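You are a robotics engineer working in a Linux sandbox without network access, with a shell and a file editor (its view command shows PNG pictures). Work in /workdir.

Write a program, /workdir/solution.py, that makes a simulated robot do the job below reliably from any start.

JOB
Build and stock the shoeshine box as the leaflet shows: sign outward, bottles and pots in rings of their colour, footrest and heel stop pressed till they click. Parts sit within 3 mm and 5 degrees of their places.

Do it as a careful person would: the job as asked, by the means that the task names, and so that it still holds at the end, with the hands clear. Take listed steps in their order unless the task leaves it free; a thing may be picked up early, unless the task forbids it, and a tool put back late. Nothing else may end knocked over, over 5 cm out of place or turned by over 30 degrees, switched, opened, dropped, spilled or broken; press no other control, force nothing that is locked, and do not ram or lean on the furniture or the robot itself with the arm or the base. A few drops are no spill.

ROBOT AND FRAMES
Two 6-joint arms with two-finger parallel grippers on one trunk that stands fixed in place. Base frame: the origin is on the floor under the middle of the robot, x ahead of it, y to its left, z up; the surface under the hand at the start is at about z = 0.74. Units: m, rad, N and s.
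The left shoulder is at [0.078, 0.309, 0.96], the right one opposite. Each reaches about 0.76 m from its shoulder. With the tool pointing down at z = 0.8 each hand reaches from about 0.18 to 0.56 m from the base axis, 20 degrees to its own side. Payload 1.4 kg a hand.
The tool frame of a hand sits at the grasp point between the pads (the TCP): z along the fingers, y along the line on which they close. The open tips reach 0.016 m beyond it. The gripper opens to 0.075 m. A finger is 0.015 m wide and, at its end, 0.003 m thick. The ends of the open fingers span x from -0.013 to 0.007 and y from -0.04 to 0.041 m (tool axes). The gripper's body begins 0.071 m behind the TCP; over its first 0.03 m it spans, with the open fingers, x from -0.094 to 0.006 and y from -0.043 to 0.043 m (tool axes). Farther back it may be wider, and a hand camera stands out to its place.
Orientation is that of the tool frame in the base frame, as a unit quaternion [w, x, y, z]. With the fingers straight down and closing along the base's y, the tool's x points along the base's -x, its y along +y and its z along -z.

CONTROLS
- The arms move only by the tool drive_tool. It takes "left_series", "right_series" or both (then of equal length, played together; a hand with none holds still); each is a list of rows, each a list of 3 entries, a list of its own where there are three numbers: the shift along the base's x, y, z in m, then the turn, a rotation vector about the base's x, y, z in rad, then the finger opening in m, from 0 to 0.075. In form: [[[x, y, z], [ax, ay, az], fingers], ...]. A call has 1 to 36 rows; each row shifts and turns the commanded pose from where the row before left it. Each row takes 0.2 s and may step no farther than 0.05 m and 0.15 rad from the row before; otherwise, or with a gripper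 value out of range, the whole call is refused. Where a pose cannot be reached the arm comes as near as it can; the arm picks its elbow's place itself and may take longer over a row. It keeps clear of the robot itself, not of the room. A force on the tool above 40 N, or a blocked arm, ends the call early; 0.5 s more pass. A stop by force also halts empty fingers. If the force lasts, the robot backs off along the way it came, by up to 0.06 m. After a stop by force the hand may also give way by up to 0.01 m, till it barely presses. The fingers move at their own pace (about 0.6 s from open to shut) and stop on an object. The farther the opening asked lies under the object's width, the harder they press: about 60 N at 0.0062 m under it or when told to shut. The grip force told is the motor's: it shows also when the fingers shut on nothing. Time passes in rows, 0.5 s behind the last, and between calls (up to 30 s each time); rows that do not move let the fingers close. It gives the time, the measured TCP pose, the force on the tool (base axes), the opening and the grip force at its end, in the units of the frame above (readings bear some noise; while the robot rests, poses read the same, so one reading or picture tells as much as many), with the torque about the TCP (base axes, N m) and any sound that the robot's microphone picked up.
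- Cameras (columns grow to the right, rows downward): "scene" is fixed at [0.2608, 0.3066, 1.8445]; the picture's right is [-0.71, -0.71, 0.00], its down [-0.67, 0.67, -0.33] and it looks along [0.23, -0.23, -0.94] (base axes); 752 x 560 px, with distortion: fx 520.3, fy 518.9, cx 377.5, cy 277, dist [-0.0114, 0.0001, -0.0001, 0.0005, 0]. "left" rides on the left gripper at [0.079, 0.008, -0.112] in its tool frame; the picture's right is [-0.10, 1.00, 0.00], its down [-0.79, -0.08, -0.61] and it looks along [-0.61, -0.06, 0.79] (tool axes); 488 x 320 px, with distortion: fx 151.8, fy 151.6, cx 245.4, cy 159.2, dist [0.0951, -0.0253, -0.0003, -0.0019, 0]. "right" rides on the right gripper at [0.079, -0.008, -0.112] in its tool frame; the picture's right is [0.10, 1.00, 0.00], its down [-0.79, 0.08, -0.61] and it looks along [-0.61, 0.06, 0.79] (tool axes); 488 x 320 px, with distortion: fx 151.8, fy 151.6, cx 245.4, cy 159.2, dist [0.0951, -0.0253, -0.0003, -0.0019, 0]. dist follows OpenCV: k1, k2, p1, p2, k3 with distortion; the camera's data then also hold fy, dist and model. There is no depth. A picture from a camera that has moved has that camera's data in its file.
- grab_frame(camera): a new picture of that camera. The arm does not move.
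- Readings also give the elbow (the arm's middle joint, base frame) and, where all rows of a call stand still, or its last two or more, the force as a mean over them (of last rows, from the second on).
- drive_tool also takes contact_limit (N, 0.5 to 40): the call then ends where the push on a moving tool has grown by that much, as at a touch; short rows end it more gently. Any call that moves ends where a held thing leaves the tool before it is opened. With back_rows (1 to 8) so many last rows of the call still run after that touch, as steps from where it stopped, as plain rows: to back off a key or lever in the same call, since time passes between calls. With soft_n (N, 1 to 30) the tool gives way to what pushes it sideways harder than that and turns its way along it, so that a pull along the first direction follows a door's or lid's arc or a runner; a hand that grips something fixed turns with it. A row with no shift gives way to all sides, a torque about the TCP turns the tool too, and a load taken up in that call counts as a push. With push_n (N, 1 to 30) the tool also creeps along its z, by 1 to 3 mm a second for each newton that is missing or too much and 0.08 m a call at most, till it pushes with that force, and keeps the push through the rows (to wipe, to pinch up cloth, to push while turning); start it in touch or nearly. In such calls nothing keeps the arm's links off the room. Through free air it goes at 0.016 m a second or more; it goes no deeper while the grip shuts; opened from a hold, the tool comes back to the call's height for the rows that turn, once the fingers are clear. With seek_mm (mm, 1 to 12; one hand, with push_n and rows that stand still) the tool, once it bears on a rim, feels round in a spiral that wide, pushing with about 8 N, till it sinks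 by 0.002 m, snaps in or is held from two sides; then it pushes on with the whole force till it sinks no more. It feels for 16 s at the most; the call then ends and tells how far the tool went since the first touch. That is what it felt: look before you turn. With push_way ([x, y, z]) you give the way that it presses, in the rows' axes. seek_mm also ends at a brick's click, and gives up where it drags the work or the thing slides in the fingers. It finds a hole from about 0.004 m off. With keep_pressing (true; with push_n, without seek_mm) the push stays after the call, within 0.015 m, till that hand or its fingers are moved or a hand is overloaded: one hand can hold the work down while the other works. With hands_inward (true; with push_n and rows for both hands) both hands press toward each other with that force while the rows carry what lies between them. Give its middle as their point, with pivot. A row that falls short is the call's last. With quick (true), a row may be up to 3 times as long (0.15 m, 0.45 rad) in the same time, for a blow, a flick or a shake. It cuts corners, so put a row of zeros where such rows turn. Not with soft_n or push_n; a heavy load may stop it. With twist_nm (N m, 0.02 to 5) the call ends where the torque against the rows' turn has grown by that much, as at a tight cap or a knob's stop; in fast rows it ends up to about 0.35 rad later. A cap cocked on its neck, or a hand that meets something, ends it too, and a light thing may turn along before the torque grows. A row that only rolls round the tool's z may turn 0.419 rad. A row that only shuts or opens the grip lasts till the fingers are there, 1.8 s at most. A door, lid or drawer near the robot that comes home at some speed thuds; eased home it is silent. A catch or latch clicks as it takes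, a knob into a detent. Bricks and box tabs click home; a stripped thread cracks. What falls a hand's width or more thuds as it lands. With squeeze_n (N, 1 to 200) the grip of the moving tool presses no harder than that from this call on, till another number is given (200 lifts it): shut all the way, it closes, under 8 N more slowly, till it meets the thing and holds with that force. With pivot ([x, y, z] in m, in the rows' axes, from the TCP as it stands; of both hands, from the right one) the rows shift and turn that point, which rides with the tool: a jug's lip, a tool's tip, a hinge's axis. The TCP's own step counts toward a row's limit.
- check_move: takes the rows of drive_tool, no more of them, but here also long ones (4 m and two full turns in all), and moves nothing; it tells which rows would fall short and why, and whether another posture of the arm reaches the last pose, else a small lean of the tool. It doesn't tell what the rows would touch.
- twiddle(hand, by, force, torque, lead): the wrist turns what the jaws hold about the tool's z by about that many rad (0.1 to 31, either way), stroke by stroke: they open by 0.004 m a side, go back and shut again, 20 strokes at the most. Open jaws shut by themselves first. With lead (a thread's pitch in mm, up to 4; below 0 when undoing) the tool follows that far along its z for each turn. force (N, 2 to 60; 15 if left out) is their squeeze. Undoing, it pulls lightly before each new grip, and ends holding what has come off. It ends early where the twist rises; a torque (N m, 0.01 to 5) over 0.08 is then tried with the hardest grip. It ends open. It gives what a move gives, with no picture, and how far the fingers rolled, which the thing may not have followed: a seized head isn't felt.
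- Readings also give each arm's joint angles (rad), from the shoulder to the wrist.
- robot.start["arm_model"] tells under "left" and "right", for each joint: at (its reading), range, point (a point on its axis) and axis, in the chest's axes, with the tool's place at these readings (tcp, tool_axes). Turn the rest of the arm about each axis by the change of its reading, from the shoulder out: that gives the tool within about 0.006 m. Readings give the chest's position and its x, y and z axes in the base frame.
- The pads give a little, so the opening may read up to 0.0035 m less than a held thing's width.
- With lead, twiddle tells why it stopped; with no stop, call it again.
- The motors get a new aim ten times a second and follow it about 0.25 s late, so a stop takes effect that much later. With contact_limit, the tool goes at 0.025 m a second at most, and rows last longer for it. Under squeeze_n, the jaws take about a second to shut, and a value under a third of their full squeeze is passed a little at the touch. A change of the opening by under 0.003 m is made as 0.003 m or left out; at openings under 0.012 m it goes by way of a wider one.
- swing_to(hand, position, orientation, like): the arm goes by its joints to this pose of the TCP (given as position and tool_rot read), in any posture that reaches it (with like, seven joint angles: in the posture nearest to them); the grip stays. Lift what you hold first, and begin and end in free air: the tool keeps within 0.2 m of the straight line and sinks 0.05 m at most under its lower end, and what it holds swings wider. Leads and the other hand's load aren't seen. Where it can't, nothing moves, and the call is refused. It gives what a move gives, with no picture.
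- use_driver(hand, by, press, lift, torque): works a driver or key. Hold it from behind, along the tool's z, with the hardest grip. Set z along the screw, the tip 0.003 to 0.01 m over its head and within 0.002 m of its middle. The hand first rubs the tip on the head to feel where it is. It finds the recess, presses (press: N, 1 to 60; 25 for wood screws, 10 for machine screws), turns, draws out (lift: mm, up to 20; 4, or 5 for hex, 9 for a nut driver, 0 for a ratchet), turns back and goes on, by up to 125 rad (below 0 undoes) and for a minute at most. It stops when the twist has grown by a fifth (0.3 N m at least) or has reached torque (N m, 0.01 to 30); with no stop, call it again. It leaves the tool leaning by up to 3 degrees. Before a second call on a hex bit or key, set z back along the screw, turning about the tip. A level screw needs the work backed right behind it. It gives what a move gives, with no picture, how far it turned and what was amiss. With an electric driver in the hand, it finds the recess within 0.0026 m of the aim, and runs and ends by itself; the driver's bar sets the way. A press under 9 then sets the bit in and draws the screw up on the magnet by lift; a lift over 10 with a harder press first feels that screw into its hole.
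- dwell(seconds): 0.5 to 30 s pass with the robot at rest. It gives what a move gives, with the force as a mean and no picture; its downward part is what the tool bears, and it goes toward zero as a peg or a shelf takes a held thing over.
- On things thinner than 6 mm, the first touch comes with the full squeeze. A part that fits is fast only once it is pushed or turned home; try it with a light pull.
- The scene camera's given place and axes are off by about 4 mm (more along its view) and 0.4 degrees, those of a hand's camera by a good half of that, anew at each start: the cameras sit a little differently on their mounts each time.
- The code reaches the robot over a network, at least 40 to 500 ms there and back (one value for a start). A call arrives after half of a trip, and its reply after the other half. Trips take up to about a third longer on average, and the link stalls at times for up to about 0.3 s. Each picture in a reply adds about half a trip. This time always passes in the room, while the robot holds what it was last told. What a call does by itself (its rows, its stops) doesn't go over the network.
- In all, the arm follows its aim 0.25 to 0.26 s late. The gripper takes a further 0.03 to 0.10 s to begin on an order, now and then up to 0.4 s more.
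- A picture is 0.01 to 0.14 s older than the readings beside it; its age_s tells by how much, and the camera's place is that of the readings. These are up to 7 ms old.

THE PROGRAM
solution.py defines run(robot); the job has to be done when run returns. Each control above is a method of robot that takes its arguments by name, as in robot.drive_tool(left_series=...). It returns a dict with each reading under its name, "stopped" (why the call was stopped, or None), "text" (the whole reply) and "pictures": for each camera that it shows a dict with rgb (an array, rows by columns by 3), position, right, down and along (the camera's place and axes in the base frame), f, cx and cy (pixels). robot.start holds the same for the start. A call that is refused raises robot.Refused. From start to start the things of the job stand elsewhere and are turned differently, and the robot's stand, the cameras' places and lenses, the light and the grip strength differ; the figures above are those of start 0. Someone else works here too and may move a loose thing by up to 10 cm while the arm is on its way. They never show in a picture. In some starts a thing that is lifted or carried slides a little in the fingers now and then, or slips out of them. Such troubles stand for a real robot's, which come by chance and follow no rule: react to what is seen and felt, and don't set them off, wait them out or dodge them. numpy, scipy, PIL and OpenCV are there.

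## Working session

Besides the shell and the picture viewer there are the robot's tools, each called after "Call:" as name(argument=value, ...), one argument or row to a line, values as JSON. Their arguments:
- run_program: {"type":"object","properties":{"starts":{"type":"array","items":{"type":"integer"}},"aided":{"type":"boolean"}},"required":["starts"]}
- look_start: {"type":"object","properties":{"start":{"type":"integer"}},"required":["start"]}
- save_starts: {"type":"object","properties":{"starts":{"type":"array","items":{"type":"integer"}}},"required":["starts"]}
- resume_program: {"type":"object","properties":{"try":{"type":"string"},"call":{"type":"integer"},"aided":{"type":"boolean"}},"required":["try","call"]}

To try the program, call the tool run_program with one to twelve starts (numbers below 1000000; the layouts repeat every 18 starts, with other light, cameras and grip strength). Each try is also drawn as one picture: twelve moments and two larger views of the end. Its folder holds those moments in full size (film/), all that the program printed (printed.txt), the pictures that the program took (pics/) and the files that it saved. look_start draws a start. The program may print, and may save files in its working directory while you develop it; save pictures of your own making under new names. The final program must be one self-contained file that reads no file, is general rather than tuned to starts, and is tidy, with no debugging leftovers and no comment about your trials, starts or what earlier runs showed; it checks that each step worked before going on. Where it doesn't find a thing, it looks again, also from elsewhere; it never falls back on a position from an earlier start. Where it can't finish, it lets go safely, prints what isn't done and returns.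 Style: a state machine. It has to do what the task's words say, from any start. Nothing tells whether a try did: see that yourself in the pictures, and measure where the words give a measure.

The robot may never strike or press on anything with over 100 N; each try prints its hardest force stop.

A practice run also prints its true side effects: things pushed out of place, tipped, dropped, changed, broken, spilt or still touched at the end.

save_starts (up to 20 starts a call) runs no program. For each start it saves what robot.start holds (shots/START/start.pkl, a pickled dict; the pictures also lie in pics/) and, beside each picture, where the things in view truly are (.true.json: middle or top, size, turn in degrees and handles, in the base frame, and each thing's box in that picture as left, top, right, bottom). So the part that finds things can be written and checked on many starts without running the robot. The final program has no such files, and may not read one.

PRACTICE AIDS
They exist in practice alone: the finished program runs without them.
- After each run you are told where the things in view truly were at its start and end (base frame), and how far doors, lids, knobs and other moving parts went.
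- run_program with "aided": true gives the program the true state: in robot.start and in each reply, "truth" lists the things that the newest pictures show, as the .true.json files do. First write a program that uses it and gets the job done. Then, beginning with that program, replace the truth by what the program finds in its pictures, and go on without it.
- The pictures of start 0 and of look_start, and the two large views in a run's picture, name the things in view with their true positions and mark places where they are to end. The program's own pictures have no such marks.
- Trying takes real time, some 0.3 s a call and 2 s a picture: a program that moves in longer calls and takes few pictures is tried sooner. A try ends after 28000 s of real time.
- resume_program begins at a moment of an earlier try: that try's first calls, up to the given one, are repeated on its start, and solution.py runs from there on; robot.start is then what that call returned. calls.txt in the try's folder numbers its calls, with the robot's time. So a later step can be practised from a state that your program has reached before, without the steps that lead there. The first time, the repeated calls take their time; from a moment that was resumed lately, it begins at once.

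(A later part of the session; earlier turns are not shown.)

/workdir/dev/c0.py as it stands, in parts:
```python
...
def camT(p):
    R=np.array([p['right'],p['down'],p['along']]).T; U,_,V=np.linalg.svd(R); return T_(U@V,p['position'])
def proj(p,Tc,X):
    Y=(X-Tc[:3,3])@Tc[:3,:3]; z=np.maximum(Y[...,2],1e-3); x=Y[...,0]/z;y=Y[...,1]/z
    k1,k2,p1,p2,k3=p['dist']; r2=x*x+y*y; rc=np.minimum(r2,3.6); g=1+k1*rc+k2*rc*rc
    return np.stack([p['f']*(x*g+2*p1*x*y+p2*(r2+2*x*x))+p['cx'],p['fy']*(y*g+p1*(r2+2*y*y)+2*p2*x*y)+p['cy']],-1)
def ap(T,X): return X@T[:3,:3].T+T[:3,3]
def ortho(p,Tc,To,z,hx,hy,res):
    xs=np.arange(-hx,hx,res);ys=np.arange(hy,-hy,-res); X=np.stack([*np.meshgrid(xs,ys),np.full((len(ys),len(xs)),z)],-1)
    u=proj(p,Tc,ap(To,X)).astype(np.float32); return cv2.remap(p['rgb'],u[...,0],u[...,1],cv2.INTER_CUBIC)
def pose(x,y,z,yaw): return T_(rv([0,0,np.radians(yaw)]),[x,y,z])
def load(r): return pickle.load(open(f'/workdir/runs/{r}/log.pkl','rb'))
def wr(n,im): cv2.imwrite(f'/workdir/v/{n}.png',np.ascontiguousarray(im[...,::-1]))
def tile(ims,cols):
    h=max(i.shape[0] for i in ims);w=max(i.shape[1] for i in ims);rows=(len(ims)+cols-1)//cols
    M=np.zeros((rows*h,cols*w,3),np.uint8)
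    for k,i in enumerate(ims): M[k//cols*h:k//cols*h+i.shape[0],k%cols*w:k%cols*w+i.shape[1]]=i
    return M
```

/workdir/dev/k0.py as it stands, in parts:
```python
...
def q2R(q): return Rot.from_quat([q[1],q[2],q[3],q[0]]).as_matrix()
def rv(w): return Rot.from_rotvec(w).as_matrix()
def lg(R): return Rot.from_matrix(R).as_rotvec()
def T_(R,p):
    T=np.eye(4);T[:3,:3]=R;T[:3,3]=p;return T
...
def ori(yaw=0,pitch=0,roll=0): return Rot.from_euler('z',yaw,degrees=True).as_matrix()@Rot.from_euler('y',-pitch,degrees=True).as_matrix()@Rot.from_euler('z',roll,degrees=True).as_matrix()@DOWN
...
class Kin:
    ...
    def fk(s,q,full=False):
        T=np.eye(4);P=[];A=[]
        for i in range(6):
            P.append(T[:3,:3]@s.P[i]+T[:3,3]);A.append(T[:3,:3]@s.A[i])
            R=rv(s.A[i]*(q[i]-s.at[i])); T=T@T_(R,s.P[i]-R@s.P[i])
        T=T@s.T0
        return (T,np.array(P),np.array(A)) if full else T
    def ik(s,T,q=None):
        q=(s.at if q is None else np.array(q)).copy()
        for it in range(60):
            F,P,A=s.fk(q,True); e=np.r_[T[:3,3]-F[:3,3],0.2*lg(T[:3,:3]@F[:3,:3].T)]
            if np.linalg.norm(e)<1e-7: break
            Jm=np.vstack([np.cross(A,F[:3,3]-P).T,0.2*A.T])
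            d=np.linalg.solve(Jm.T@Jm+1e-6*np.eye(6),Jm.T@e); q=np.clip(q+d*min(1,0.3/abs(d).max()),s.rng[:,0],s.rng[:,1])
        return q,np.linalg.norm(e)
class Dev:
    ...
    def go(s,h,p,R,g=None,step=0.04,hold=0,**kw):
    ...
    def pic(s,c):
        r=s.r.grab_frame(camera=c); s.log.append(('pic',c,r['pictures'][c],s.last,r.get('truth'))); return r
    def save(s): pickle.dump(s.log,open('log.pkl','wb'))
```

View /workdir/v/a.png

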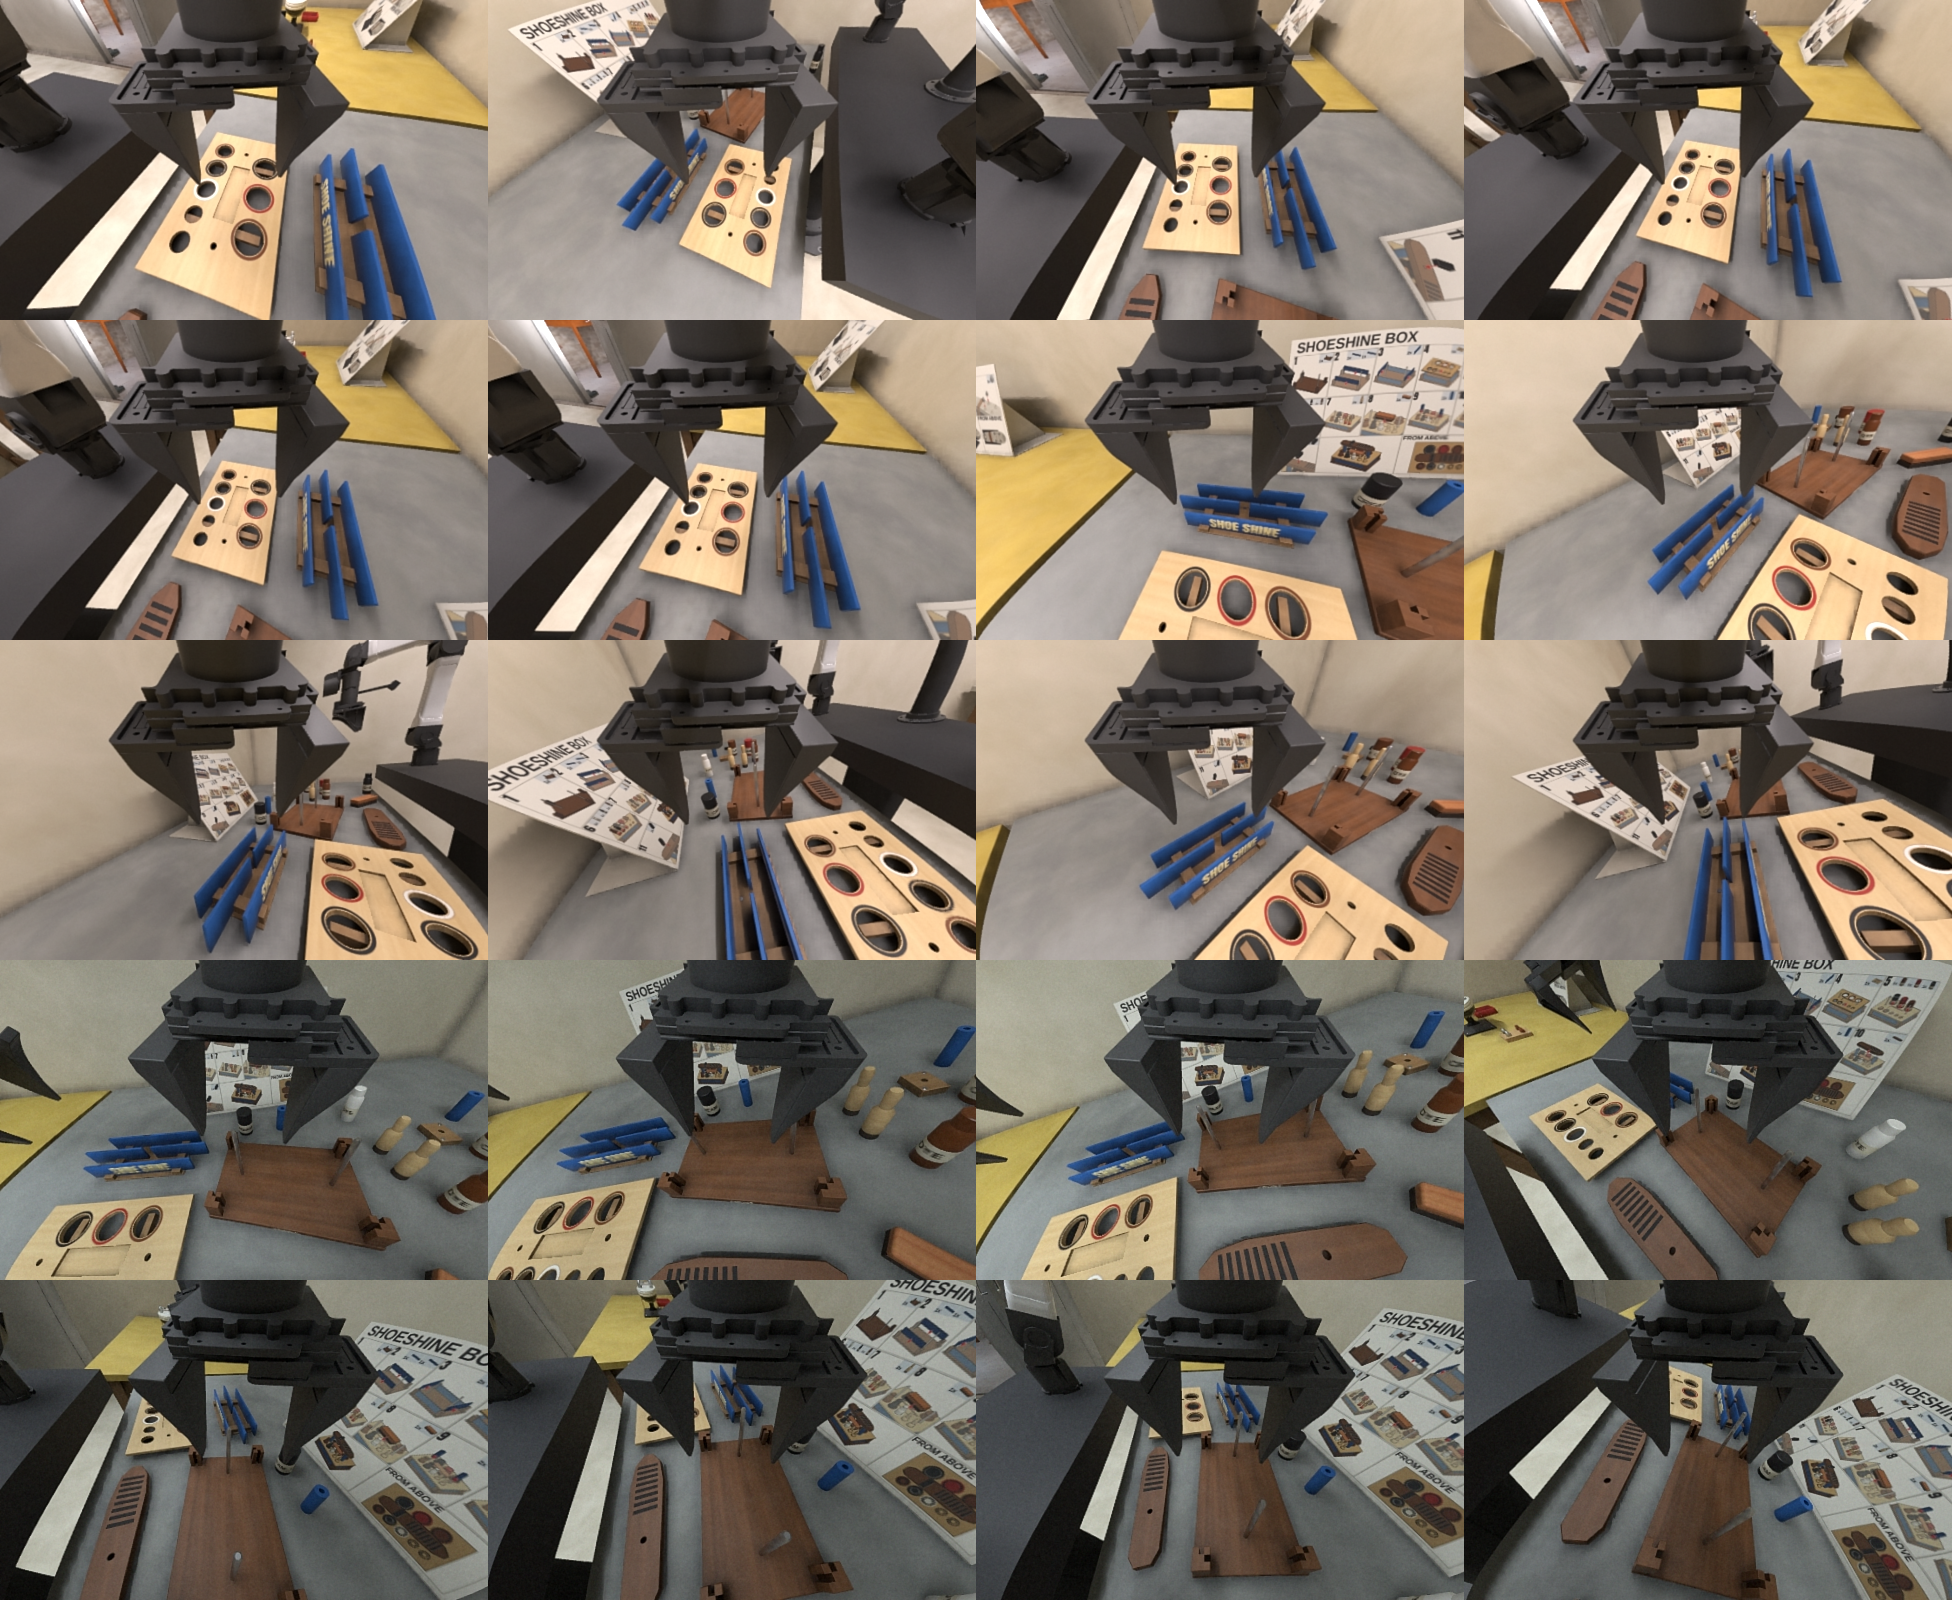

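```bash
cd /workdir/dev; cat > f0.py <<'E'
from c0 import *
def seg(a,b,step=0.004):
    a=np.array(a,float);b=np.array(b,float);n=max(2,int(np.linalg.norm(b-a)/step)); t=(np.arange(n)+.5)/n
    return a+np.outer(t,b-a),np.tile((b-a)/np.linalg.norm(b-a),(n,1))
def circ(x,y,z,r,n=24):
    a=np.arange(n)*2*np.pi/n; return np.c_[x+r*np.cos(a),y+r*np.sin(a),np.full(n,z)],np.c_[-np.sin(a),np.cos(a),np.zeros(n)]
def rect(hx,hy,z,x=0,y=0):
    c=[(x-hx,y-hy,z),(x+hx,y-hy,z),(x+hx,y+hy,z),(x-hx,y+hy,z)]; return [seg(c[i],c[(i+1)%4]) for i in range(4)]
def cat(l): return np.vstack([a for a,b in l]),np.vstack([b for a,b in l])
def samp(im,u): return cv2.remap(im,u[...,0].astype(np.float32),u[...,1].astype(np.float32),cv2.INTER_CUBIC,borderMode=cv2.BORDER_REPLICATE)
def search(p,Tc,X,D,rad):
    u=proj(p,Tc,X); t=proj(p,Tc,X+D*1e-4)-u; t/=np.linalg.norm(t,axis=1)[:,None]+1e-12; n=np.c_[t[:,1],-t[:,0]]
    s=np.arange(-rad-1,rad+1.01,0.25); v=samp(p['rgb'].astype(np.float32),u[:,None]+n[:,None]*s[None,:,None])
    g=np.linalg.norm(v[:,6:]-v[:,:-6],axis=2); s=s[3:-3]; k=g.argmax(1); H,W=p['rgb'].shape[:2]
    ok=(k>0)&(k<len(s)-1)&(g.max(1)>12)&(u[:,0]>3)&(u[:,0]<W-4)&(u[:,1]>3)&(u[:,1]<H-4)
    k=np.clip(k,1,len(s)-2);i=np.arange(len(k)); a,b,c=g[i,k-1],g[i,k],g[i,k+1]
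    d=s[k]+0.25*0.5*(a-c)/np.minimum(a-2*b+c,-1e-6)
    if 'mask' in p: ok&=samp(p['mask'].astype(np.float32),u[None])[0]<0.3
    return u+n*d[:,None],n,ok
def fit(p,Tc,X,D,rads=(12,8,5,3,2,2)):
    for rad in rads:
        m,n,ok=search(p,Tc,X,D,rad)
        for it in range(4):
            f=lambda x:((proj(p,Tc@T_(rv(x[3:]),x[:3]),X[ok])-m[ok])*n[ok]).sum(1)
            r=f(np.zeros(6)); Jm=np.array([(f(np.eye(6)[i]*1e-5)-r)/1e-5 for i in range(6)]).T
            w=1/(1+(r/(rad/4))**2); x=np.linalg.solve(Jm.T@(Jm*w[:,None])+np.diag([1e3*rad**2]*3+[1]*3),-Jm.T@(w*r)); Tc=Tc@T_(rv(x[3:]),x[:3])
    return Tc,np.median(abs(r)),(abs(r)<0.7).sum()/len(X)
E
python3 -c "
from f0 import *
O=[]
for i in (1,2,6,7,5,17):
    s=pickle.load(open(f'../shots/{i}/start.pkl','rb'));p=s['pictures']['scene']
    import json
    t=[t for t in json.load(open(f'../shots/{i}/pics/000_scene.true.json'))['things'] if t['name']=='well deck'][0]
    To=pose(*t['centre'][:2],0.764,-90);X,D=cat(rect(.132,.084,0))
    Tc,e,fr=fit(p,camT(p),ap(To,X),D@To[:3,:3].T,(7,5,3,2,2));print(e,fr)
    O.append(ortho(p,Tc,To,0,.14,.09,.0002).astype(float))
im=np.mean(O[:4],0).astype(np.uint8)
wr('a',im)
"
```

```text
0.0920057410160523 1.0
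0.09555061571391646 0.9814814814814815
0.06790735915820412 0.9814814814814815
0.07616405274272595 1.0
0.09738430606621035 0.9027777777777778
0.1164292390653101 0.9768518518518519
```

View /workdir/v/a.png

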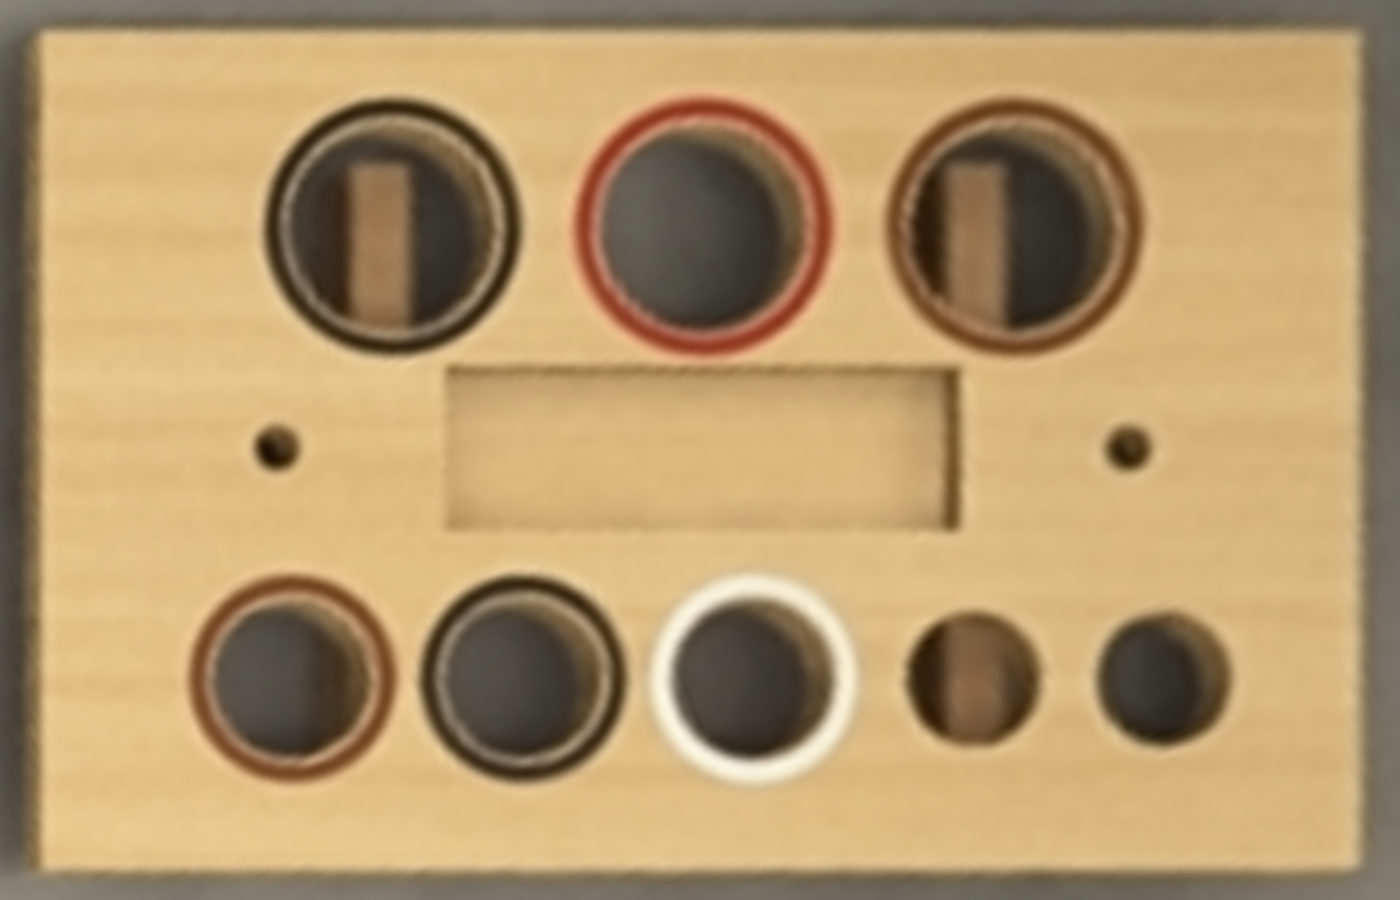

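```bash
cd /workdir/dev; cat >> f0.py <<'E'
def deck_model():
    l=rect(.132,.084,0)
    for x in(-.062,0,.062): l.append(circ(x,.044,0,.0258,32))
    for x in(-.082,-.036,.010): l.append(circ(x,-.046,0,.0208,28))
    for x in(.054,.092): l.append(circ(x,-.046,0,.0133,20))
    for x in(-.085,.085): l.append(circ(x,0,0,.0046,8))
    return cat(l)
def gmask(P):
    A=np.array([p['rgb'].mean(2) for p in P]); m=(np.percentile(A,90,axis=0)<np.median(A)*0.85).astype(np.uint8)
    n,lab=cv2.connectedComponents(cv2.morphologyEx(m,cv2.MORPH_CLOSE,np.ones((7,7))));return cv2.dilate((lab==lab[300,245]).astype(np.uint8),np.ones((7,7)))
def coarse(p,Tc,X,D):
    g=cv2.GaussianBlur(p['rgb'].astype(np.float32),(0,0),1.5).mean(2);gx=cv2.Sobel(g,-1,1,0);gy=cv2.Sobel(g,-1,0,1)
    gx[p['mask']>0]=0;gy[p['mask']>0]=0
    best=(-1,None)
    for st,n in((0.025,5),(0.008,2)):
      for w in np.stack(np.meshgrid(*[np.arange(-n,n+1)*st]*3),-1).reshape(-1,3):
        T=Tc@T_(rv(w),[0,0,0]);u=proj(p,T,X);t=proj(p,T,X+D*1e-4)-u;t/=np.linalg.norm(t,axis=1)[:,None]
        ins=(u[:,0]>0)&(u[:,0]<487)&(u[:,1]>0)&(u[:,1]<319)
        s=(np.minimum(abs(samp(gx,u[None])[0]*t[:,1]-samp(gy,u[None])[0]*t[:,0]),100)*ins).sum()
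        if s>best[0]:best=(s,T)
      Tc=best[1]
    return Tc
def draw(p,Tc,X,sc=2):
    im=cv2.resize(p['rgb'],None,fx=sc,fy=sc,interpolation=cv2.INTER_CUBIC)
    for u in proj(p,Tc,X):
        if abs(u).max()<2000: cv2.circle(im,tuple(np.round((u+.5)*sc-.5).astype(int)),0 if sc<4 else 1,(0,255,0),-1)
    return im[::-1,::-1]
E
cat > a1.py <<'E'
from f0 import *
np.set_printoptions(precision=2,suppress=True,linewidth=160)
out={}
for run in('003_start0','003_start14','003_start13'):
    L=load(run);P=[e for e in L if e[0]=='pic' and e[1]=='left'];m=gmask([e[2] for e in P])
    t=[t for t in L[0][1]['truth'] if t['name']=='well deck'][0];To=pose(*t['centre'][:2],0.764,-90)
    X,D=deck_model();X=ap(To,X);D=D@To[:3,:3].T;out[run]=[];ims=[]
    for e in P[:14]:
        p=e[2];p['mask']=m;T0=camT(p);Tc,er,fr=fit(p,coarse(p,T0,X[::2],D[::2]),X,D,(6,4,3,2,2,1.5))
        print(run,round(er,2),round(fr,2),(Tc[:3,3]-T0[:3,3])*1e3,np.degrees(lg(Tc[:3,:3]@T0[:3,:3].T)),np.array(e[3]['left_joint angles'])[J])
        out[run].append((e,Tc,er,fr));ims.append(draw(p,Tc,X))
pickle.dump(out,open('cal.pkl','wb'));wr('a',tile(ims[:4],2))
E
python3 a1.py
```

```text
003_start0 0.16 0.77 [6.65 0.4  4.59] [ 0.96  0.14 -1.85] [-0.21  0.16  2.13  0.78  1.58 -1.36]
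003_start0 0.13 0.82 [-5.83 -4.7   0.  ] [ 0.78  0.55 -2.45] [-0.31  0.29  1.83  1.03  1.58  1.46]
003_start0 0.15 0.82 [-6.19 -0.06 -1.92] [ 1.35  0.76 -1.38] [-0.25 -0.25  2.53  0.5   1.64  0.89]
003_start0 0.11 0.76 [-8.62 -1.12 -2.81] [ 1.88  0.27 -1.66] [-0.08 -0.23  2.06  1.05  1.58  1.35]
003_start0 0.11 0.8 [-8.7  -1.29 -0.13] [ 1.34  0.09 -2.25] [-0.09 -0.01  1.86  1.25  1.59  1.23]
003_start0 0.13 0.79 [-6.98 -3.27  1.47] [ 0.76  0.3  -2.64] [-0.27  0.34  1.7   1.25  1.52  1.25]
003_start0 0.13 0.81 [-0.87  4.41  1.96] [ 0.64  0.28 -2.38] [-0.3   0.15  1.8   1.25  1.54  0.03]
003_start0 0.11 0.85 [4.63 0.61 3.49] [ 0.9   0.37 -1.87] [-0.39 -0.25  2.19  0.95  1.56 -1.5 ]
003_start0 0.14 0.83 [ 4.48 -1.73  5.22] [ 1.39  0.27 -1.19] [-0.39 -0.16  2.44  0.46  1.35 -1.93]
003_start0 0.14 0.85 [-5.18  1.05  1.21] [ 1.02  0.11 -2.52] [-0.32  0.39  1.79  0.97  1.58  0.54]
003_start0 0.16 0.72 [-4.65 -6.35  0.5 ] [ 0.59  0.58 -2.62] [-0.47  0.4   1.77  1.06  1.56  1.39]
003_start0 0.17 0.73 [-7.36 -3.09 -2.06] [ 0.99  0.62 -1.62] [-0.47  0.06  2.31  0.61  1.55  1.15]
003_start0 0.1 0.79 [-6.06  1.55  1.67] [ 0.82 -0.25 -2.15] [-0.13  0.31  1.67  1.32  1.55  0.93]
003_start0 0.09 0.79 [-7.41  1.46  1.32] [ 0.88  0.21 -2.2 ] [-0.1   0.15  1.77  1.27  1.56  1.  ]
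003_start14 0.17 0.75 [ 3.28 -3.96  4.31] [ 1.55  1.01 -1.99] [-0.03 -0.02  2.39  0.75  1.6  -1.33]
003_start14 0.13 0.79 [-0.39 -4.58 -2.05] [ 1.25  0.71 -2.28] [-0.19  0.06  2.1   0.99  1.58  1.44]
003_start14 0.1 0.81 [-0.7  -1.47 -2.68] [ 1.77  0.11 -1.74] [ 0.09 -0.2   2.06  1.26  1.58  1.29]
003_start14 0.14 0.83 [ 1.78 -3.99  1.09] [ 1.57  1.24 -1.18] [-0.29 -0.39  2.61  0.54  1.33 -1.99]
003_start14 0.14 0.86 [ 0.03 -2.76  0.76] [ 1.16  0.5  -2.29] [-0.2   0.18  2.08  0.89  1.59  0.52]
003_start14 0.17 0.71 [ 0.66 -5.88 -1.42] [ 0.92  0.83 -2.44] [-0.38  0.18  2.07  0.98  1.57  1.35]
003_start14 0.17 0.71 [-0.68 -3.49 -2.27] [ 1.12  1.06 -1.31] [-0.37 -0.18  2.53  0.63  1.54  1.1 ]
003_start14 0.1 0.8 [-0.01 -1.06 -0.06] [ 1.16 -0.02 -1.96] [0.04 0.11 1.92 1.26 1.54 0.96]
003_start14 0.09 0.83 [-0.71 -0.77 -0.55] [ 1.44  0.45 -1.95] [ 0.08 -0.05  1.98  1.26  1.57  1.05]
003_start14 0.14 0.82 [-1.89 -3.78 -1.46] [ 1.36  0.68 -2.08] [-0.2  -0.07  2.3   0.82  1.53  1.11]
003_start14 0.13 0.81 [ 1.17 -3.29 -1.95] [ 1.12  0.89 -1.84] [-0.17 -0.02  2.2   0.94  1.56  1.81]
003_start14 0.12 0.83 [ 2.05 -3.4   3.33] [ 1.12  0.92 -1.9 ] [-0.25 -0.07  1.94  1.2   1.57 -1.32]
003_start14 0.12 0.82 [ 0.83 -2.27 -3.22] [ 1.8   0.43 -1.91] [0.08 0.04 1.86 1.25 1.58 1.85]
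003_start14 0.1 0.83 [ 1.48 -4.89 -4.05] [ 1.86  1.   -2.23] [0.07 0.01 1.91 1.24 1.58 2.02]
003_start13 0.17 0.73 [6.02 3.33 0.64] [-0.85  1.56 -1.93] [-0.03  0.12  2.19  0.76  1.57 -1.36]
003_start13 0.14 0.84 [-2.62 -5.65  2.94] [-0.54  1.87 -2.41] [-0.16  0.23  1.9   1.02  1.59  1.45]
003_start13 0.13 0.78 [-5.53 -1.79 -1.78] [ 0.91  1.86 -1.85] [ 0.07 -0.24  2.05  1.06  1.58  1.37]
003_start13 0.11 0.81 [-4.56 -0.47  2.75] [ 0.26  1.66 -1.95] [ 0.07 -0.04  1.89  1.25  1.58  1.24]
003_start13 0.12 0.79 [-0.96  3.12  5.21] [-0.64  1.23 -2.24] [-0.14  0.07  1.88  1.25  1.57  0.02]
003_start13 0.12 0.87 [ 5.85  0.97 -2.61] [-0.92  1.41 -2.36] [-0.26 -0.3   2.22  0.95  1.55 -1.53]
003_start13 0.15 0.76 [ 5.46  3.96 -0.47] [ 0.93  1.92 -2.21] [ 0.08 -0.43  2.81  0.12  1.74 -1.26]
003_start13 0.15 0.84 [ 7.51 -2.06 -2.13] [-0.32  1.3  -2.29] [-0.25 -0.18  2.49  0.43  1.33 -1.97]
003_start13 0.15 0.86 [-3.61  0.08  5.84] [-0.55  1.18 -2.44] [-0.18  0.34  1.86  0.95  1.59  0.52]
003_start13 0.16 0.72 [-1.27 -7.38  4.85] [-1.08  1.47 -2.4 ] [-0.33  0.34  1.85  1.03  1.57  1.37]
003_start13 0.17 0.72 [-5.68 -5.1   0.91] [-0.42  1.51 -1.91] [-0.31  0.    2.37  0.6   1.55  1.14]
003_start13 0.08 0.78 [-2.62  1.33  6.1 ] [-0.35  1.24 -1.89] [0.04 0.28 1.71 1.31 1.55 0.94]
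003_start13 0.09 0.8 [-3.67  1.07  4.77] [-0.21  1.8  -2.07] [0.05 0.13 1.81 1.26 1.56 1.01]
003_start13 0.15 0.84 [2.53 3.59 1.91] [-0.21  1.64 -2.29] [-0.08  0.07  2.3   0.56  1.62 -0.72]
```

```bash
cd /workdir/dev; cat > a2.py <<'E'
from f0 import *
from scipy.optimize import least_squares
np.set_printoptions(precision=2,suppress=True,linewidth=160)
out=pickle.load(open('cal.pkl','rb'))
for run,l in out.items():
    L=load(run);st=L[0][1];k=Kin(st,'left')
    Ms=[np.linalg.inv(T_(q2R(e[3]['left_tool_rot']),e[3]['left_position']))@camT(e[2]) for e,*_ in l]
    M=T_(Rot.from_matrix([m[:3,:3] for m in Ms]).mean().as_matrix(),np.mean([m[:3,3] for m in Ms],0))
    print('mount',M[:3,3]*1e3,np.std([m[:3,3] for m in Ms],0)*1e3, (np.linalg.inv(k.T0)@camT(st['pictures']['left']))[:3,3]*1e3)
    Q=np.array([k.ik(camT(e[2])@np.linalg.inv(M),np.array(e[3]['left_joint angles'])[J])[0] for e,*_ in l])
    print('q diff',np.std(Q-np.array([e[3]['left_joint angles'] for e,*_ in l])[:,J],0)*1e3)
    S=np.sign(np.diff(np.vstack([k.at,Q]),axis=0))
    C=[e for e in L if e[0]=='go' and e[1]=='left']
    if run.endswith('t0'):
      for i in range(14): print('lag mrad',(k.ik(C[i][2],Q[i])[0]-Q[i])*1e3,S[i])
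    def res(x,nb):
        r=[]
        for q,s,(e,Tc,_,_) in zip(Q,S,l):
            T=k.fk(q+x[:6]+nb*s*x[12:18])@M@T_(rv(x[9:12]),x[6:9])
            # error at a point 0.25 ahead
            a=np.array([0,-0.05,0.25,1]);r.append(np.r_[(Tc@a-T@a)[:3]/3e-4,lg(Tc[:3,:3]@T[:3,:3].T)/0.003])
        return np.r_[np.ravel(r),x[:6]/0.05,x[6:9]/0.002,x[9:12]/0.004,x[12:18]/0.02]
    for nb in(0,1):
        s=least_squares(res,np.zeros(18),args=(nb,));r=s.fun[:84].reshape(-1,6)
        print(run,nb,'dq',np.degrees(s.x[:6]),'m',s.x[6:9]*1e3,np.degrees(s.x[9:12]),'bl',np.degrees(s.x[12:]),'\n  rms',r[:,:3].std(0)*.3,np.degrees(r[:,3:].std(0)*.003))
E
python3 a2.py
```

```text
mount [  79.72    8.16 -112.44] [0.3  0.62 0.24] [  80.13    7.83 -112.28]
q diff [0.94 2.03 1.9  0.8  0.84 0.77]
lag mrad [  6.58  16.34  16.81 -25.66   1.25 -15.63] [ 1.  1.  1. -1. -1. -1.]
lag mrad [ -7.68 -31.44  20.64  18.1  -14.78  11.43] [-1.  1. -1.  1. -1.  1.]
lag mrad [  3.69 -21.63  21.53 -22.07  12.69 -18.52] [ 1. -1.  1. -1.  1. -1.]
lag mrad [  3.44   6.98  -8.54  16.9  -11.82  12.15] [ 1.  1. -1.  1. -1.  1.]
lag mrad [-11.38  11.2  -13.65  16.74 -10.65 -23.63] [-1.  1. -1.  1.  1. -1.]
lag mrad [ -0.88  16.13 -23.52  -7.7  -11.27  16.67] [-1.  1. -1. -1. -1.  1.]
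lag mrad [ -5.28 -20.97  13.1    0.8   13.82 -19.92] [-1. -1.  1.  1.  1. -1.]
lag mrad [-14.12 -13.37  19.19 -27.11 -17.15 -24.56] [-1. -1.  1. -1.  1. -1.]
lag mrad [  3.45  22.01  15.79 -35.26 -14.76 -21.98] [ 1.  1.  1. -1. -1. -1.]
lag mrad [ -8.8   15.4   -7.7   11.56 -12.84  13.56] [ 1.  1. -1.  1.  1.  1.]
lag mrad [ -9.47   7.26  -4.25  15.51 -16.05  13.43] [-1.  1. -1.  1. -1.  1.]
lag mrad [  3.37 -21.27  15.64 -24.83 -17.34 -22.21] [ 1. -1.  1. -1. -1. -1.]
lag mrad [ -1.83  15.52 -11.83  13.96  10.92 -20.19] [ 1.  1. -1.  1.  1. -1.]
lag mrad [  2.45 -19.69  26.39 -30.04  17.73  12.95] [ 1. -1.  1. -1.  1.  1.]
003_start0 0 dq [ 0.69 -0.05  0.21 -0.1   0.93 -1.53] m [ 2.44  0.67 -2.43] [-0.12  0.1   0.  ] bl [0. 0. 0. 0. 0. 0.] 
  rms [1.08 1.01 0.76] [0.19 0.15 0.28]
003_start0 1 dq [ 0.75  0.04  0.03  0.08  0.96 -1.52] m [ 2.55  0.41 -2.03] [-0.14  0.1  -0.  ] bl [-0.14 -0.12 -0.   -0.06 -0.04 -0.17] 
  rms [0.85 0.76 0.57] [0.17 0.14 0.14]
mount [  79.66    8.05 -112.24] [0.39 0.59 0.16] [  80.01    7.45 -112.29]
q diff [1.21 1.75 1.21 0.73 0.48 3.01]
003_start14 0 dq [ 1.24  0.55 -0.2   0.28  1.54 -0.67] m [-2.45  1.62 -1.35] [-0.05 -0.19 -0.05] bl [0. 0. 0. 0. 0. 0.] 
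  rms [0.99 1.58 0.81] [0.18 0.25 0.22]
003_start14 1 dq [ 1.14  0.59 -0.32  0.38  1.47 -0.75] m [-2.54  1.01 -1.37] [-0.08 -0.15 -0.02] bl [-0.18 -0.12  0.01 -0.04  0.09 -0.13] 
  rms [0.7  1.27 0.62] [0.21 0.21 0.13]
mount [  79.39    7.57 -112.19] [0.39 0.54 0.12] [  78.92    7.41 -112.27]
q diff [0.68 0.74 1.01 0.66 0.68 0.89]
003_start13 0 dq [ 0.22  0.64 -0.96  1.89 -0.51 -1.92] m [-0.2  -2.21 -0.82] [-0.29  0.11  0.11] bl [0. 0. 0. 0. 0. 0.] 
  rms [1.3  2.13 1.95] [0.2  0.16 0.2 ]
003_start13 1 dq [ 0.4   0.85 -1.15  1.97 -0.33 -1.81] m [-0.07 -2.45 -1.06] [-0.25  0.07  0.07] bl [-0.28 -0.25  0.07  0.08  0.07 -0.11] 
  rms [0.75 1.52 1.43] [0.2  0.23 0.17]
```

```bash
cd /workdir; cat > dev/e3.py <<'E'
def run(robot):
    d=Dev(robot); h='left'; p=np.array([0.42,0.25,0.95]); R=ori(-8,10,60)
    d.go(h,p,R)
    for i in range(5): d.go(h,p,R)
    d.go(h,p,R,hold=20); d.go(h,p,R,hold=20)
    for i in range(3): d.pic(h); d.go(h,p,R)
    for ax in range(3):
        for sg in(1,-1):
            for i in range(7):
                p=p+np.eye(3)[ax]*0.002*sg; d.go(h,p,R)
    for dp in([0,0,.05],[0,0,-.05],[.05,0,0],[-.05,0,0],[0,.05,0],[0,-.05,0]):
        p=p+dp; d.go(h,p,R,step=0.01); d.go(h,p,R); d.go(h,p,R,hold=8)
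    for dp in([0,0,.05],[0,0,-.05]):
        for i in range(5):
            p=p+np.array(dp)/5; d.go(h,p,R,contact_limit=15)
    d.save()
E
cat dev/k0.py dev/e3.py > solution.py
```

```text
(no output)
```

Call:
run_program(
  starts=[0,21],
)

```text
start 0: the program ran to its end; ended at 115 s after 84 calls; force stops 0; side effects: none; picture: runs/004_start0/film.png
truly, at the start (base frame, m): box frame middle [0.447, 0.077, 0.811], turned -91.0 degrees; sign panel middle [0.505, 0.385, 0.765], turned -90.0 degrees; long panel middle [0.585, 0.385, 0.765], turned -90.0 degrees; end panel middle [0.545, 0.46, 0.765], turned -90.0 degrees; end panel middle [0.545, 0.31, 0.765], turned -90.0 degrees; brown dye bottle middle [0.271, -0.144, 0.787], turned 157.0 degrees; black dye bottle middle [0.331, -0.167, 0.787], turned -107.0 degrees; white dye bottle middle [0.302, -0.08, 0.787], turned -134.0 degrees; round dauber middle [0.652, -0.294, 0.788], turned -134.0 degrees; round dauber middle [0.704, -0.097, 0.788], turned -81.0 degrees; black cream pot middle [0.392, -0.232, 0.777], turned -29.0 degrees; red cream pot middle [0.473, -0.27, 0.777], turned 34.0 degrees; brown cream pot middle [0.537, -0.399, 0.777], turned 5.0 degrees; well deck middle [0.355, 0.385, 0.76], turned -90.0 degrees; buffing brush middle [0.293, -0.266, 0.755], turned -131.0 degrees; pillar middle [0.594, -0.008, 0.775], turned -72.0 degrees
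truly, at the end (base frame, m): box frame middle [0.447, 0.077, 0.811], turned -91.0 degrees; sign panel middle [0.505, 0.385, 0.765], turned -90.0 degrees; long panel middle [0.585, 0.385, 0.765], turned -90.0 degrees; end panel middle [0.545, 0.46, 0.765], turned -90.0 degrees; end panel middle [0.545, 0.31, 0.765], turned -90.0 degrees; brown dye bottle middle [0.271, -0.144, 0.787], turned 157.0 degrees; black dye bottle middle [0.331, -0.167, 0.787], turned -107.0 degrees; white dye bottle middle [0.302, -0.08, 0.787], turned -134.0 degrees; round dauber middle [0.652, -0.294, 0.788], turned -134.0 degrees; round dauber middle [0.704, -0.097, 0.788], turned -81.0 degrees; black cream pot middle [0.392, -0.232, 0.777], turned -29.0 degrees; red cream pot middle [0.473, -0.27, 0.777], turned 34.0 degrees; brown cream pot middle [0.537, -0.399, 0.777], turned 5.0 degrees; well deck middle [0.355, 0.385, 0.76], turned -90.0 degrees; buffing brush middle [0.293, -0.266, 0.755], turned -131.0 degrees; pillar middle [0.594, -0.008, 0.775], turned -72.0 degrees

start 21: the program ran to its end; ended at 90 s after 84 calls; force stops 0; side effects: none; picture: runs/004_start21/film.png
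truly, at the start (base frame, m): box frame middle [0.441, 0.057, 0.811], turned -88.0 degrees; sign panel middle [0.505, 0.385, 0.765], turned -90.0 degrees; long panel middle [0.585, 0.385, 0.765], turned -90.0 degrees; end panel middle [0.545, 0.46, 0.765], turned -90.0 degrees; end panel middle [0.545, 0.31, 0.765], turned -90.0 degrees; brown dye bottle middle [0.271, -0.213, 0.787], turned 166.0 degrees; black dye bottle middle [0.264, -0.316, 0.787], turned -80.0 degrees; white dye bottle middle [0.484, -0.263, 0.787], turned 19.0 degrees; round dauber middle [0.529, -0.124, 0.788], turned -137.0 degrees; round dauber middle [0.309, -0.141, 0.788], turned 25.0 degrees; black cream pot middle [0.332, -0.3, 0.777], turned -93.0 degrees; red cream pot middle [0.646, -0.197, 0.777], turned 150.0 degrees; brown cream pot middle [0.619, -0.039, 0.777], turned 103.0 degrees; well deck middle [0.355, 0.385, 0.76], turned -90.0 degrees; buffing brush middle [0.393, -0.234, 0.755], turned 83.0 degrees; pillar middle [0.785, -0.135, 0.775], turned 57.0 degrees
truly, at the end (base frame, m): box frame middle [0.441, 0.057, 0.811], turned -88.0 degrees; sign panel middle [0.505, 0.385, 0.765], turned -90.0 degrees; long panel middle [0.585, 0.385, 0.765], turned -90.0 degrees; end panel middle [0.545, 0.46, 0.765], turned -90.0 degrees; end panel middle [0.545, 0.31, 0.765], turned -90.0 degrees; brown dye bottle middle [0.271, -0.213, 0.787], turned 166.0 degrees; black dye bottle middle [0.264, -0.316, 0.787], turned -80.0 degrees; white dye bottle middle [0.484, -0.263, 0.787], turned 19.0 degrees; round dauber middle [0.529, -0.124, 0.788], turned -137.0 degrees; round dauber middle [0.309, -0.141, 0.788], turned 25.0 degrees; black cream pot middle [0.332, -0.3, 0.777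], turned -93.0 degrees; red cream pot middle [0.646, -0.197, 0.777], turned 150.0 degrees; brown cream pot middle [0.619, -0.039, 0.777], turned 103.0 degrees; well deck middle [0.355, 0.385, 0.76], turned -90.0 degrees; buffing brush middle [0.393, -0.234, 0.755], turned 83.0 degrees; pillar middle [0.785, -0.135, 0.775], turned 57.0 degrees
```

```bash
cd /workdir/dev; cat > a3.py <<'E'
from f0 import *
import sys
np.set_printoptions(precision=1,suppress=True,linewidth=200,formatter={'float':lambda x:'%5.1f'%x})
L=load(sys.argv[1]);k=Kin(L[0][1],'left');p0=L[1][2][:3,3]
for e in L[1:]:
    if e[0]=='pic': print('cam',e[2]['position']*1e3,e[2]['along']*1e3);continue
    r=e[3];q=np.array(r['left_joint angles'])[J];qc=k.ik(e[2],q)[0]
    print('%5.1f'%r['time_s'],((e[2][:3,3]-p0)*1e3).round().astype(int),(r['left_position']-p0)*1e3,((qc-q)*1e3).round().astype(int),np.round(r['left_wrist_force']).astype(int))
E
python3 a3.py 004_start0
```

```text
  2.1 [0 0 0] [-13.5   0.8   1.2] [  1  17 -17 -31  11  58] [-4  0  0]
  3.2 [0 0 0] [-10.3  -1.0   1.5] [  0  17 -17 -22  11  18] [-4  0  0]
  4.3 [0 0 0] [-10.1  -1.0   1.5] [  0  17 -15 -22  11  18] [-4  0  0]
  5.3 [0 0 0] [-10.0  -1.0   1.6] [  0  17 -15 -22  11  18] [-4  0 -1]
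  6.4 [0 0 0] [ -9.8  -1.0   1.7] [  0  15 -15 -22  11  18] [-4  0 -2]
  7.5 [0 0 0] [ -9.4  -0.8   1.7] [  0  15 -15 -22  11  18] [-3  0 -2]
 12.6 [0 0 0] [ -8.6  -1.1   2.2] [  0  15 -12 -22  11  16] [-4  1  0]
 17.6 [0 0 0] [ -8.2  -1.0   2.2] [  0  15 -10 -20  11  16] [-4  0 -3]
cam [338.2 195.8 1056.5] [548.2 410.0 -728.9]
 19.3 [0 0 0] [ -8.0  -1.0   2.2] [  0  14 -10 -20  11  16] [-2  2 -1]
cam [338.3 195.8 1056.5] [548.5 410.1 -728.7]
 20.9 [0 0 0] [ -7.8  -1.0   2.3] [  0  14 -10 -20  11  16] [-3  0  0]
cam [338.5 195.7 1056.6] [548.8 410.2 -728.4]
 22.5 [0 0 0] [ -7.8  -0.9   2.5] [  0  14  -8 -20  11  16] [-4  0 -2]
 23.6 [2 0 0] [ -6.7  -1.2   1.6] [  0  16 -15 -18  11  16] [-5 -1 -2]
 24.7 [4 0 0] [ -4.7  -0.8   1.8] [  1  18 -16 -16  11  15] [-5  0 -1]
 25.8 [6 0 0] [ -1.3  -0.9   2.0] [  1  16 -14 -13  11  15] [-5  0 -2]
 26.8 [8 0 0] [  0.7  -0.6   2.3] [  1  19 -17 -11  11  15] [-4  0  0]
 27.9 [10  0  0] [  3.4  -0.7   1.9] [  1  18 -17  -8  11  15] [-5  1 -2]
 29.0 [12  0  0] [  5.6  -1.3   1.6] [  0  17 -19  -6  11  15] [-6  1 -2]
 30.1 [14  0  0] [  7.3  -0.8   1.1] [  0  20 -23  -3  11  15] [-4  1 -2]
 31.2 [12  0  0] [  7.4  -1.2   1.2] [ -1  12 -12  -6  11  15] [-3  0 -1]
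 32.2 [10  0  0] [  7.4  -1.5   1.2] [ 0  4 -2 -8 11 15] [-2  1  0]
 33.3 [8 0 0] [  7.4  -1.2   1.3] [  0  -4   9 -11  11  15] [0 0 0]
 34.4 [6 0 0] [  7.3  -1.5   1.4] [  0 -10  19 -13  11  15] [3 0 1]
 35.5 [4 0 0] [  4.9  -1.4  -0.5] [  0 -17  21 -16   9  15] [4 1 2]
 36.5 [2 0 0] [  3.9  -0.9  -1.6] [  1 -25  27 -18   9  16] [4 0 2]
 37.6 [0 0 0] [ -0.1  -0.9  -5.4] [  1 -33  22 -20   9  16] [6 0 1]
 38.7 [0 2 0] [ -0.1   0.4  -5.3] [ -2 -32  22 -20   8  10] [5 0 2]
 39.8 [0 4 0] [ -0.1   0.7  -5.3] [ -6 -32  23 -20   9   5] [ 5 -1  2]
 40.9 [0 6 0] [  0.3   2.5  -5.3] [ -6 -32  23 -20   8  -1] [ 5 -1  0]
 41.9 [0 8 0] [  0.7   4.7  -5.3] [ -5 -32  21 -20   7  -4] [4 0 2]
 43.0 [ 0 10  0] [  0.4   7.0  -5.3] [ -6 -32  21 -20   6 -10] [ 5 -2  1]
 44.1 [ 0 12  0] [  0.4   8.5  -5.5] [ -7 -32  21 -20   5 -14] [5 0 1]
 45.2 [ 0 14  0] [  0.2  10.3  -5.6] [ -8 -32  21 -20   4 -14] [ 4 -1  1]
 46.2 [ 0 12  0] [  0.1  10.4  -5.6] [ -2 -30  19 -20   5  -7] [5 0 2]
 47.3 [ 0 10  0] [  0.2   9.8  -5.8] [  1 -30  19 -20   6  -3] [5 0 0]
 48.4 [0 8 0] [ -0.1   8.8  -5.6] [  6 -30  19 -20   7   3] [5 1 1]
 49.5 [0 6 0] [ -0.2   8.4  -5.6] [ 10 -30  17 -20   6   8] [4 1 1]
 50.6 [0 4 0] [ -0.4   6.7  -5.6] [ 10 -30  17 -20   7  14] [5 0 0]
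 51.6 [0 2 0] [ -0.8   4.6  -5.7] [ 10 -30  16 -20   8  17] [5 1 1]
 52.7 [0 0 0] [ -1.1   1.6  -5.6] [  7 -30  16 -20   9  19] [4 0 1]
 53.8 [0 0 2] [ -1.1   1.5  -5.5] [  7 -28   9 -13   9  18] [4 1 0]
 54.9 [0 0 4] [ -1.1   1.4  -5.4] [  7 -29   2  -5   9  18] [ 3  0 -1]
 56.0 [0 0 6] [ -1.1   1.3  -5.2] [  7 -30  -5   3   9  18] [ 2  0 -1]
 57.0 [0 0 8] [ -1.1   1.4  -4.4] [  7 -28 -13  11   9  18] [ 1  1 -2]
 58.1 [ 0  0 10] [ -0.4   1.4  -3.3] [  7 -28 -14  16   9  18] [-1  0 -2]
 59.2 [ 0  0 12] [ -1.0   1.2  -2.2] [  7 -29 -19  17   9  18] [-2  0 -2]
 60.3 [ 0  0 14] [ -0.9   1.3  -1.3] [  7 -28 -23  21   9  18] [ 0  1 -3]
 61.3 [ 0  0 12] [ -1.2   1.2  -1.1] [  7 -28 -16  12   9  18] [ 0 -1 -2]
 62.4 [ 0  0 10] [ -1.1   1.1  -1.0] [  7 -27  -8   4   9  18] [2 0 0]
 63.5 [0 0 8] [ -1.0   1.0  -1.0] [  7 -27  -1  -3   9  18] [ 1  1 -1]
 64.6 [0 0 6] [ -0.9   1.0  -0.9] [  5 -27   7 -10   9  18] [2 0 0]
 65.7 [0 0 4] [ -0.9   0.9  -0.9] [  5 -26  14 -18   9  18] [2 1 2]
 66.8 [0 0 2] [ -1.0   0.9  -1.0] [  5 -25  21 -26   9  18] [5 0 1]
 67.9 [0 0 0] [ -1.0   0.8  -1.7] [  5 -25  25 -29   9  18] [4 0 2]
 70.0 [ 0  0 50] [  1.5   0.8  36.3] [  5 -23 -26  29   9  18] [ 0  1 -3]
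 71.0 [ 0  0 50] [ -0.1   0.8  36.5] [  5 -23 -24  20   9  18] [ 0  1 -2]
 73.7 [ 0  0 50] [  0.1   0.6  37.0] [  5 -23 -24  20   9  16] [ 1  1 -2]
 75.9 [0 0 0] [ -3.1   0.6  -3.2] [  5 -23  16 -29   9  16] [5 0 1]
 77.0 [0 0 0] [ -2.2   0.6  -3.1] [  5 -23  16 -26   9  16] [4 0 0]
 79.7 [0 0 0] [ -2.4   0.5  -3.2] [  3 -21  16 -26   9  16] [3 0 1]
 81.5 [50  0  0] [ 51.8  -0.7   4.7] [  2  19 -12  20   9  12] [-6  0 -2]
 82.6 [50  0  0] [ 50.4  -0.7   4.6] [  2  19 -12  13   9  12] [-5  0 -2]
 85.3 [50  0  0] [ 50.6  -0.7   4.7] [  2  19 -11  13   9  12] [-6  1 -2]
 87.2 [0 0 0] [ -3.3   0.4  -6.4] [  3 -30  15 -27   9  16] [5 1 2]
 88.2 [0 0 0] [ -2.6   0.3  -6.7] [  3 -30  13 -22   9  16] [6 0 1]
 90.9 [0 0 0] [ -2.7   0.2  -6.7] [  3 -28  11 -20   9  16] [5 1 1]
 92.8 [ 0 50  0] [ -2.9  50.6  -7.3] [ -3 -21   0 -15 -15 -16] [ 2 -1  0]
 93.9 [ 0 50  0] [ -3.0  50.7  -7.2] [ -3 -21   0 -15 -15 -11] [ 2 -1 -1]
 96.5 [ 0 50  0] [ -3.0  50.8  -7.1] [ -3 -19   0 -15 -13 -11] [2 1 0]
 98.4 [0 0 0] [ -3.1   0.8  -6.6] [  5 -26   9 -20   9  23] [3 0 0]
 99.5 [0 0 0] [ -3.0   0.6  -6.5] [  5 -26   9 -20   9  18] [3 0 1]
102.2 [0 0 0] [ -3.0   0.5  -6.4] [  5 -26   9 -20   9  18] [ 3 -1  1]
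103.4 [ 0  0 10] [ -1.2   0.3  -4.3] [  5 -28 -18  16   9  18] [ 0  0 -3]
104.7 [ 0  0 20] [  1.4   0.6   6.6] [  3 -30 -14  21   9  18] [ 0  0 -2]
106.0 [ 0  0 30] [  1.8   0.4  16.8] [  3 -29 -14  21   9  18] [ 0  1 -3]
107.3 [ 0  0 40] [  1.7   0.3  26.3] [  3 -27 -18  22   9  18] [ 0  1 -2]
108.5 [ 0  0 50] [  1.9   0.2  38.2] [  3 -24 -15  20   9  18] [-1  0 -2]
109.8 [ 0  0 40] [ -0.7   0.4  36.3] [  3 -27  21 -25   9  18] [5 0 2]
111.1 [ 0  0 30] [ -2.7   0.6  24.6] [  5 -28  16 -28   9  18] [4 1 1]
112.4 [ 0  0 20] [ -2.6   0.7  15.2] [  5 -29  19 -30   9  18] [5 0 1]
113.6 [ 0  0 10] [ -3.1   0.4   6.6] [  3 -27  22 -35   9  18] [5 1 1]
114.9 [0 0 0] [ -3.2   0.5  -3.1] [  3 -23  18 -31   9  16] [3 1 1]
```

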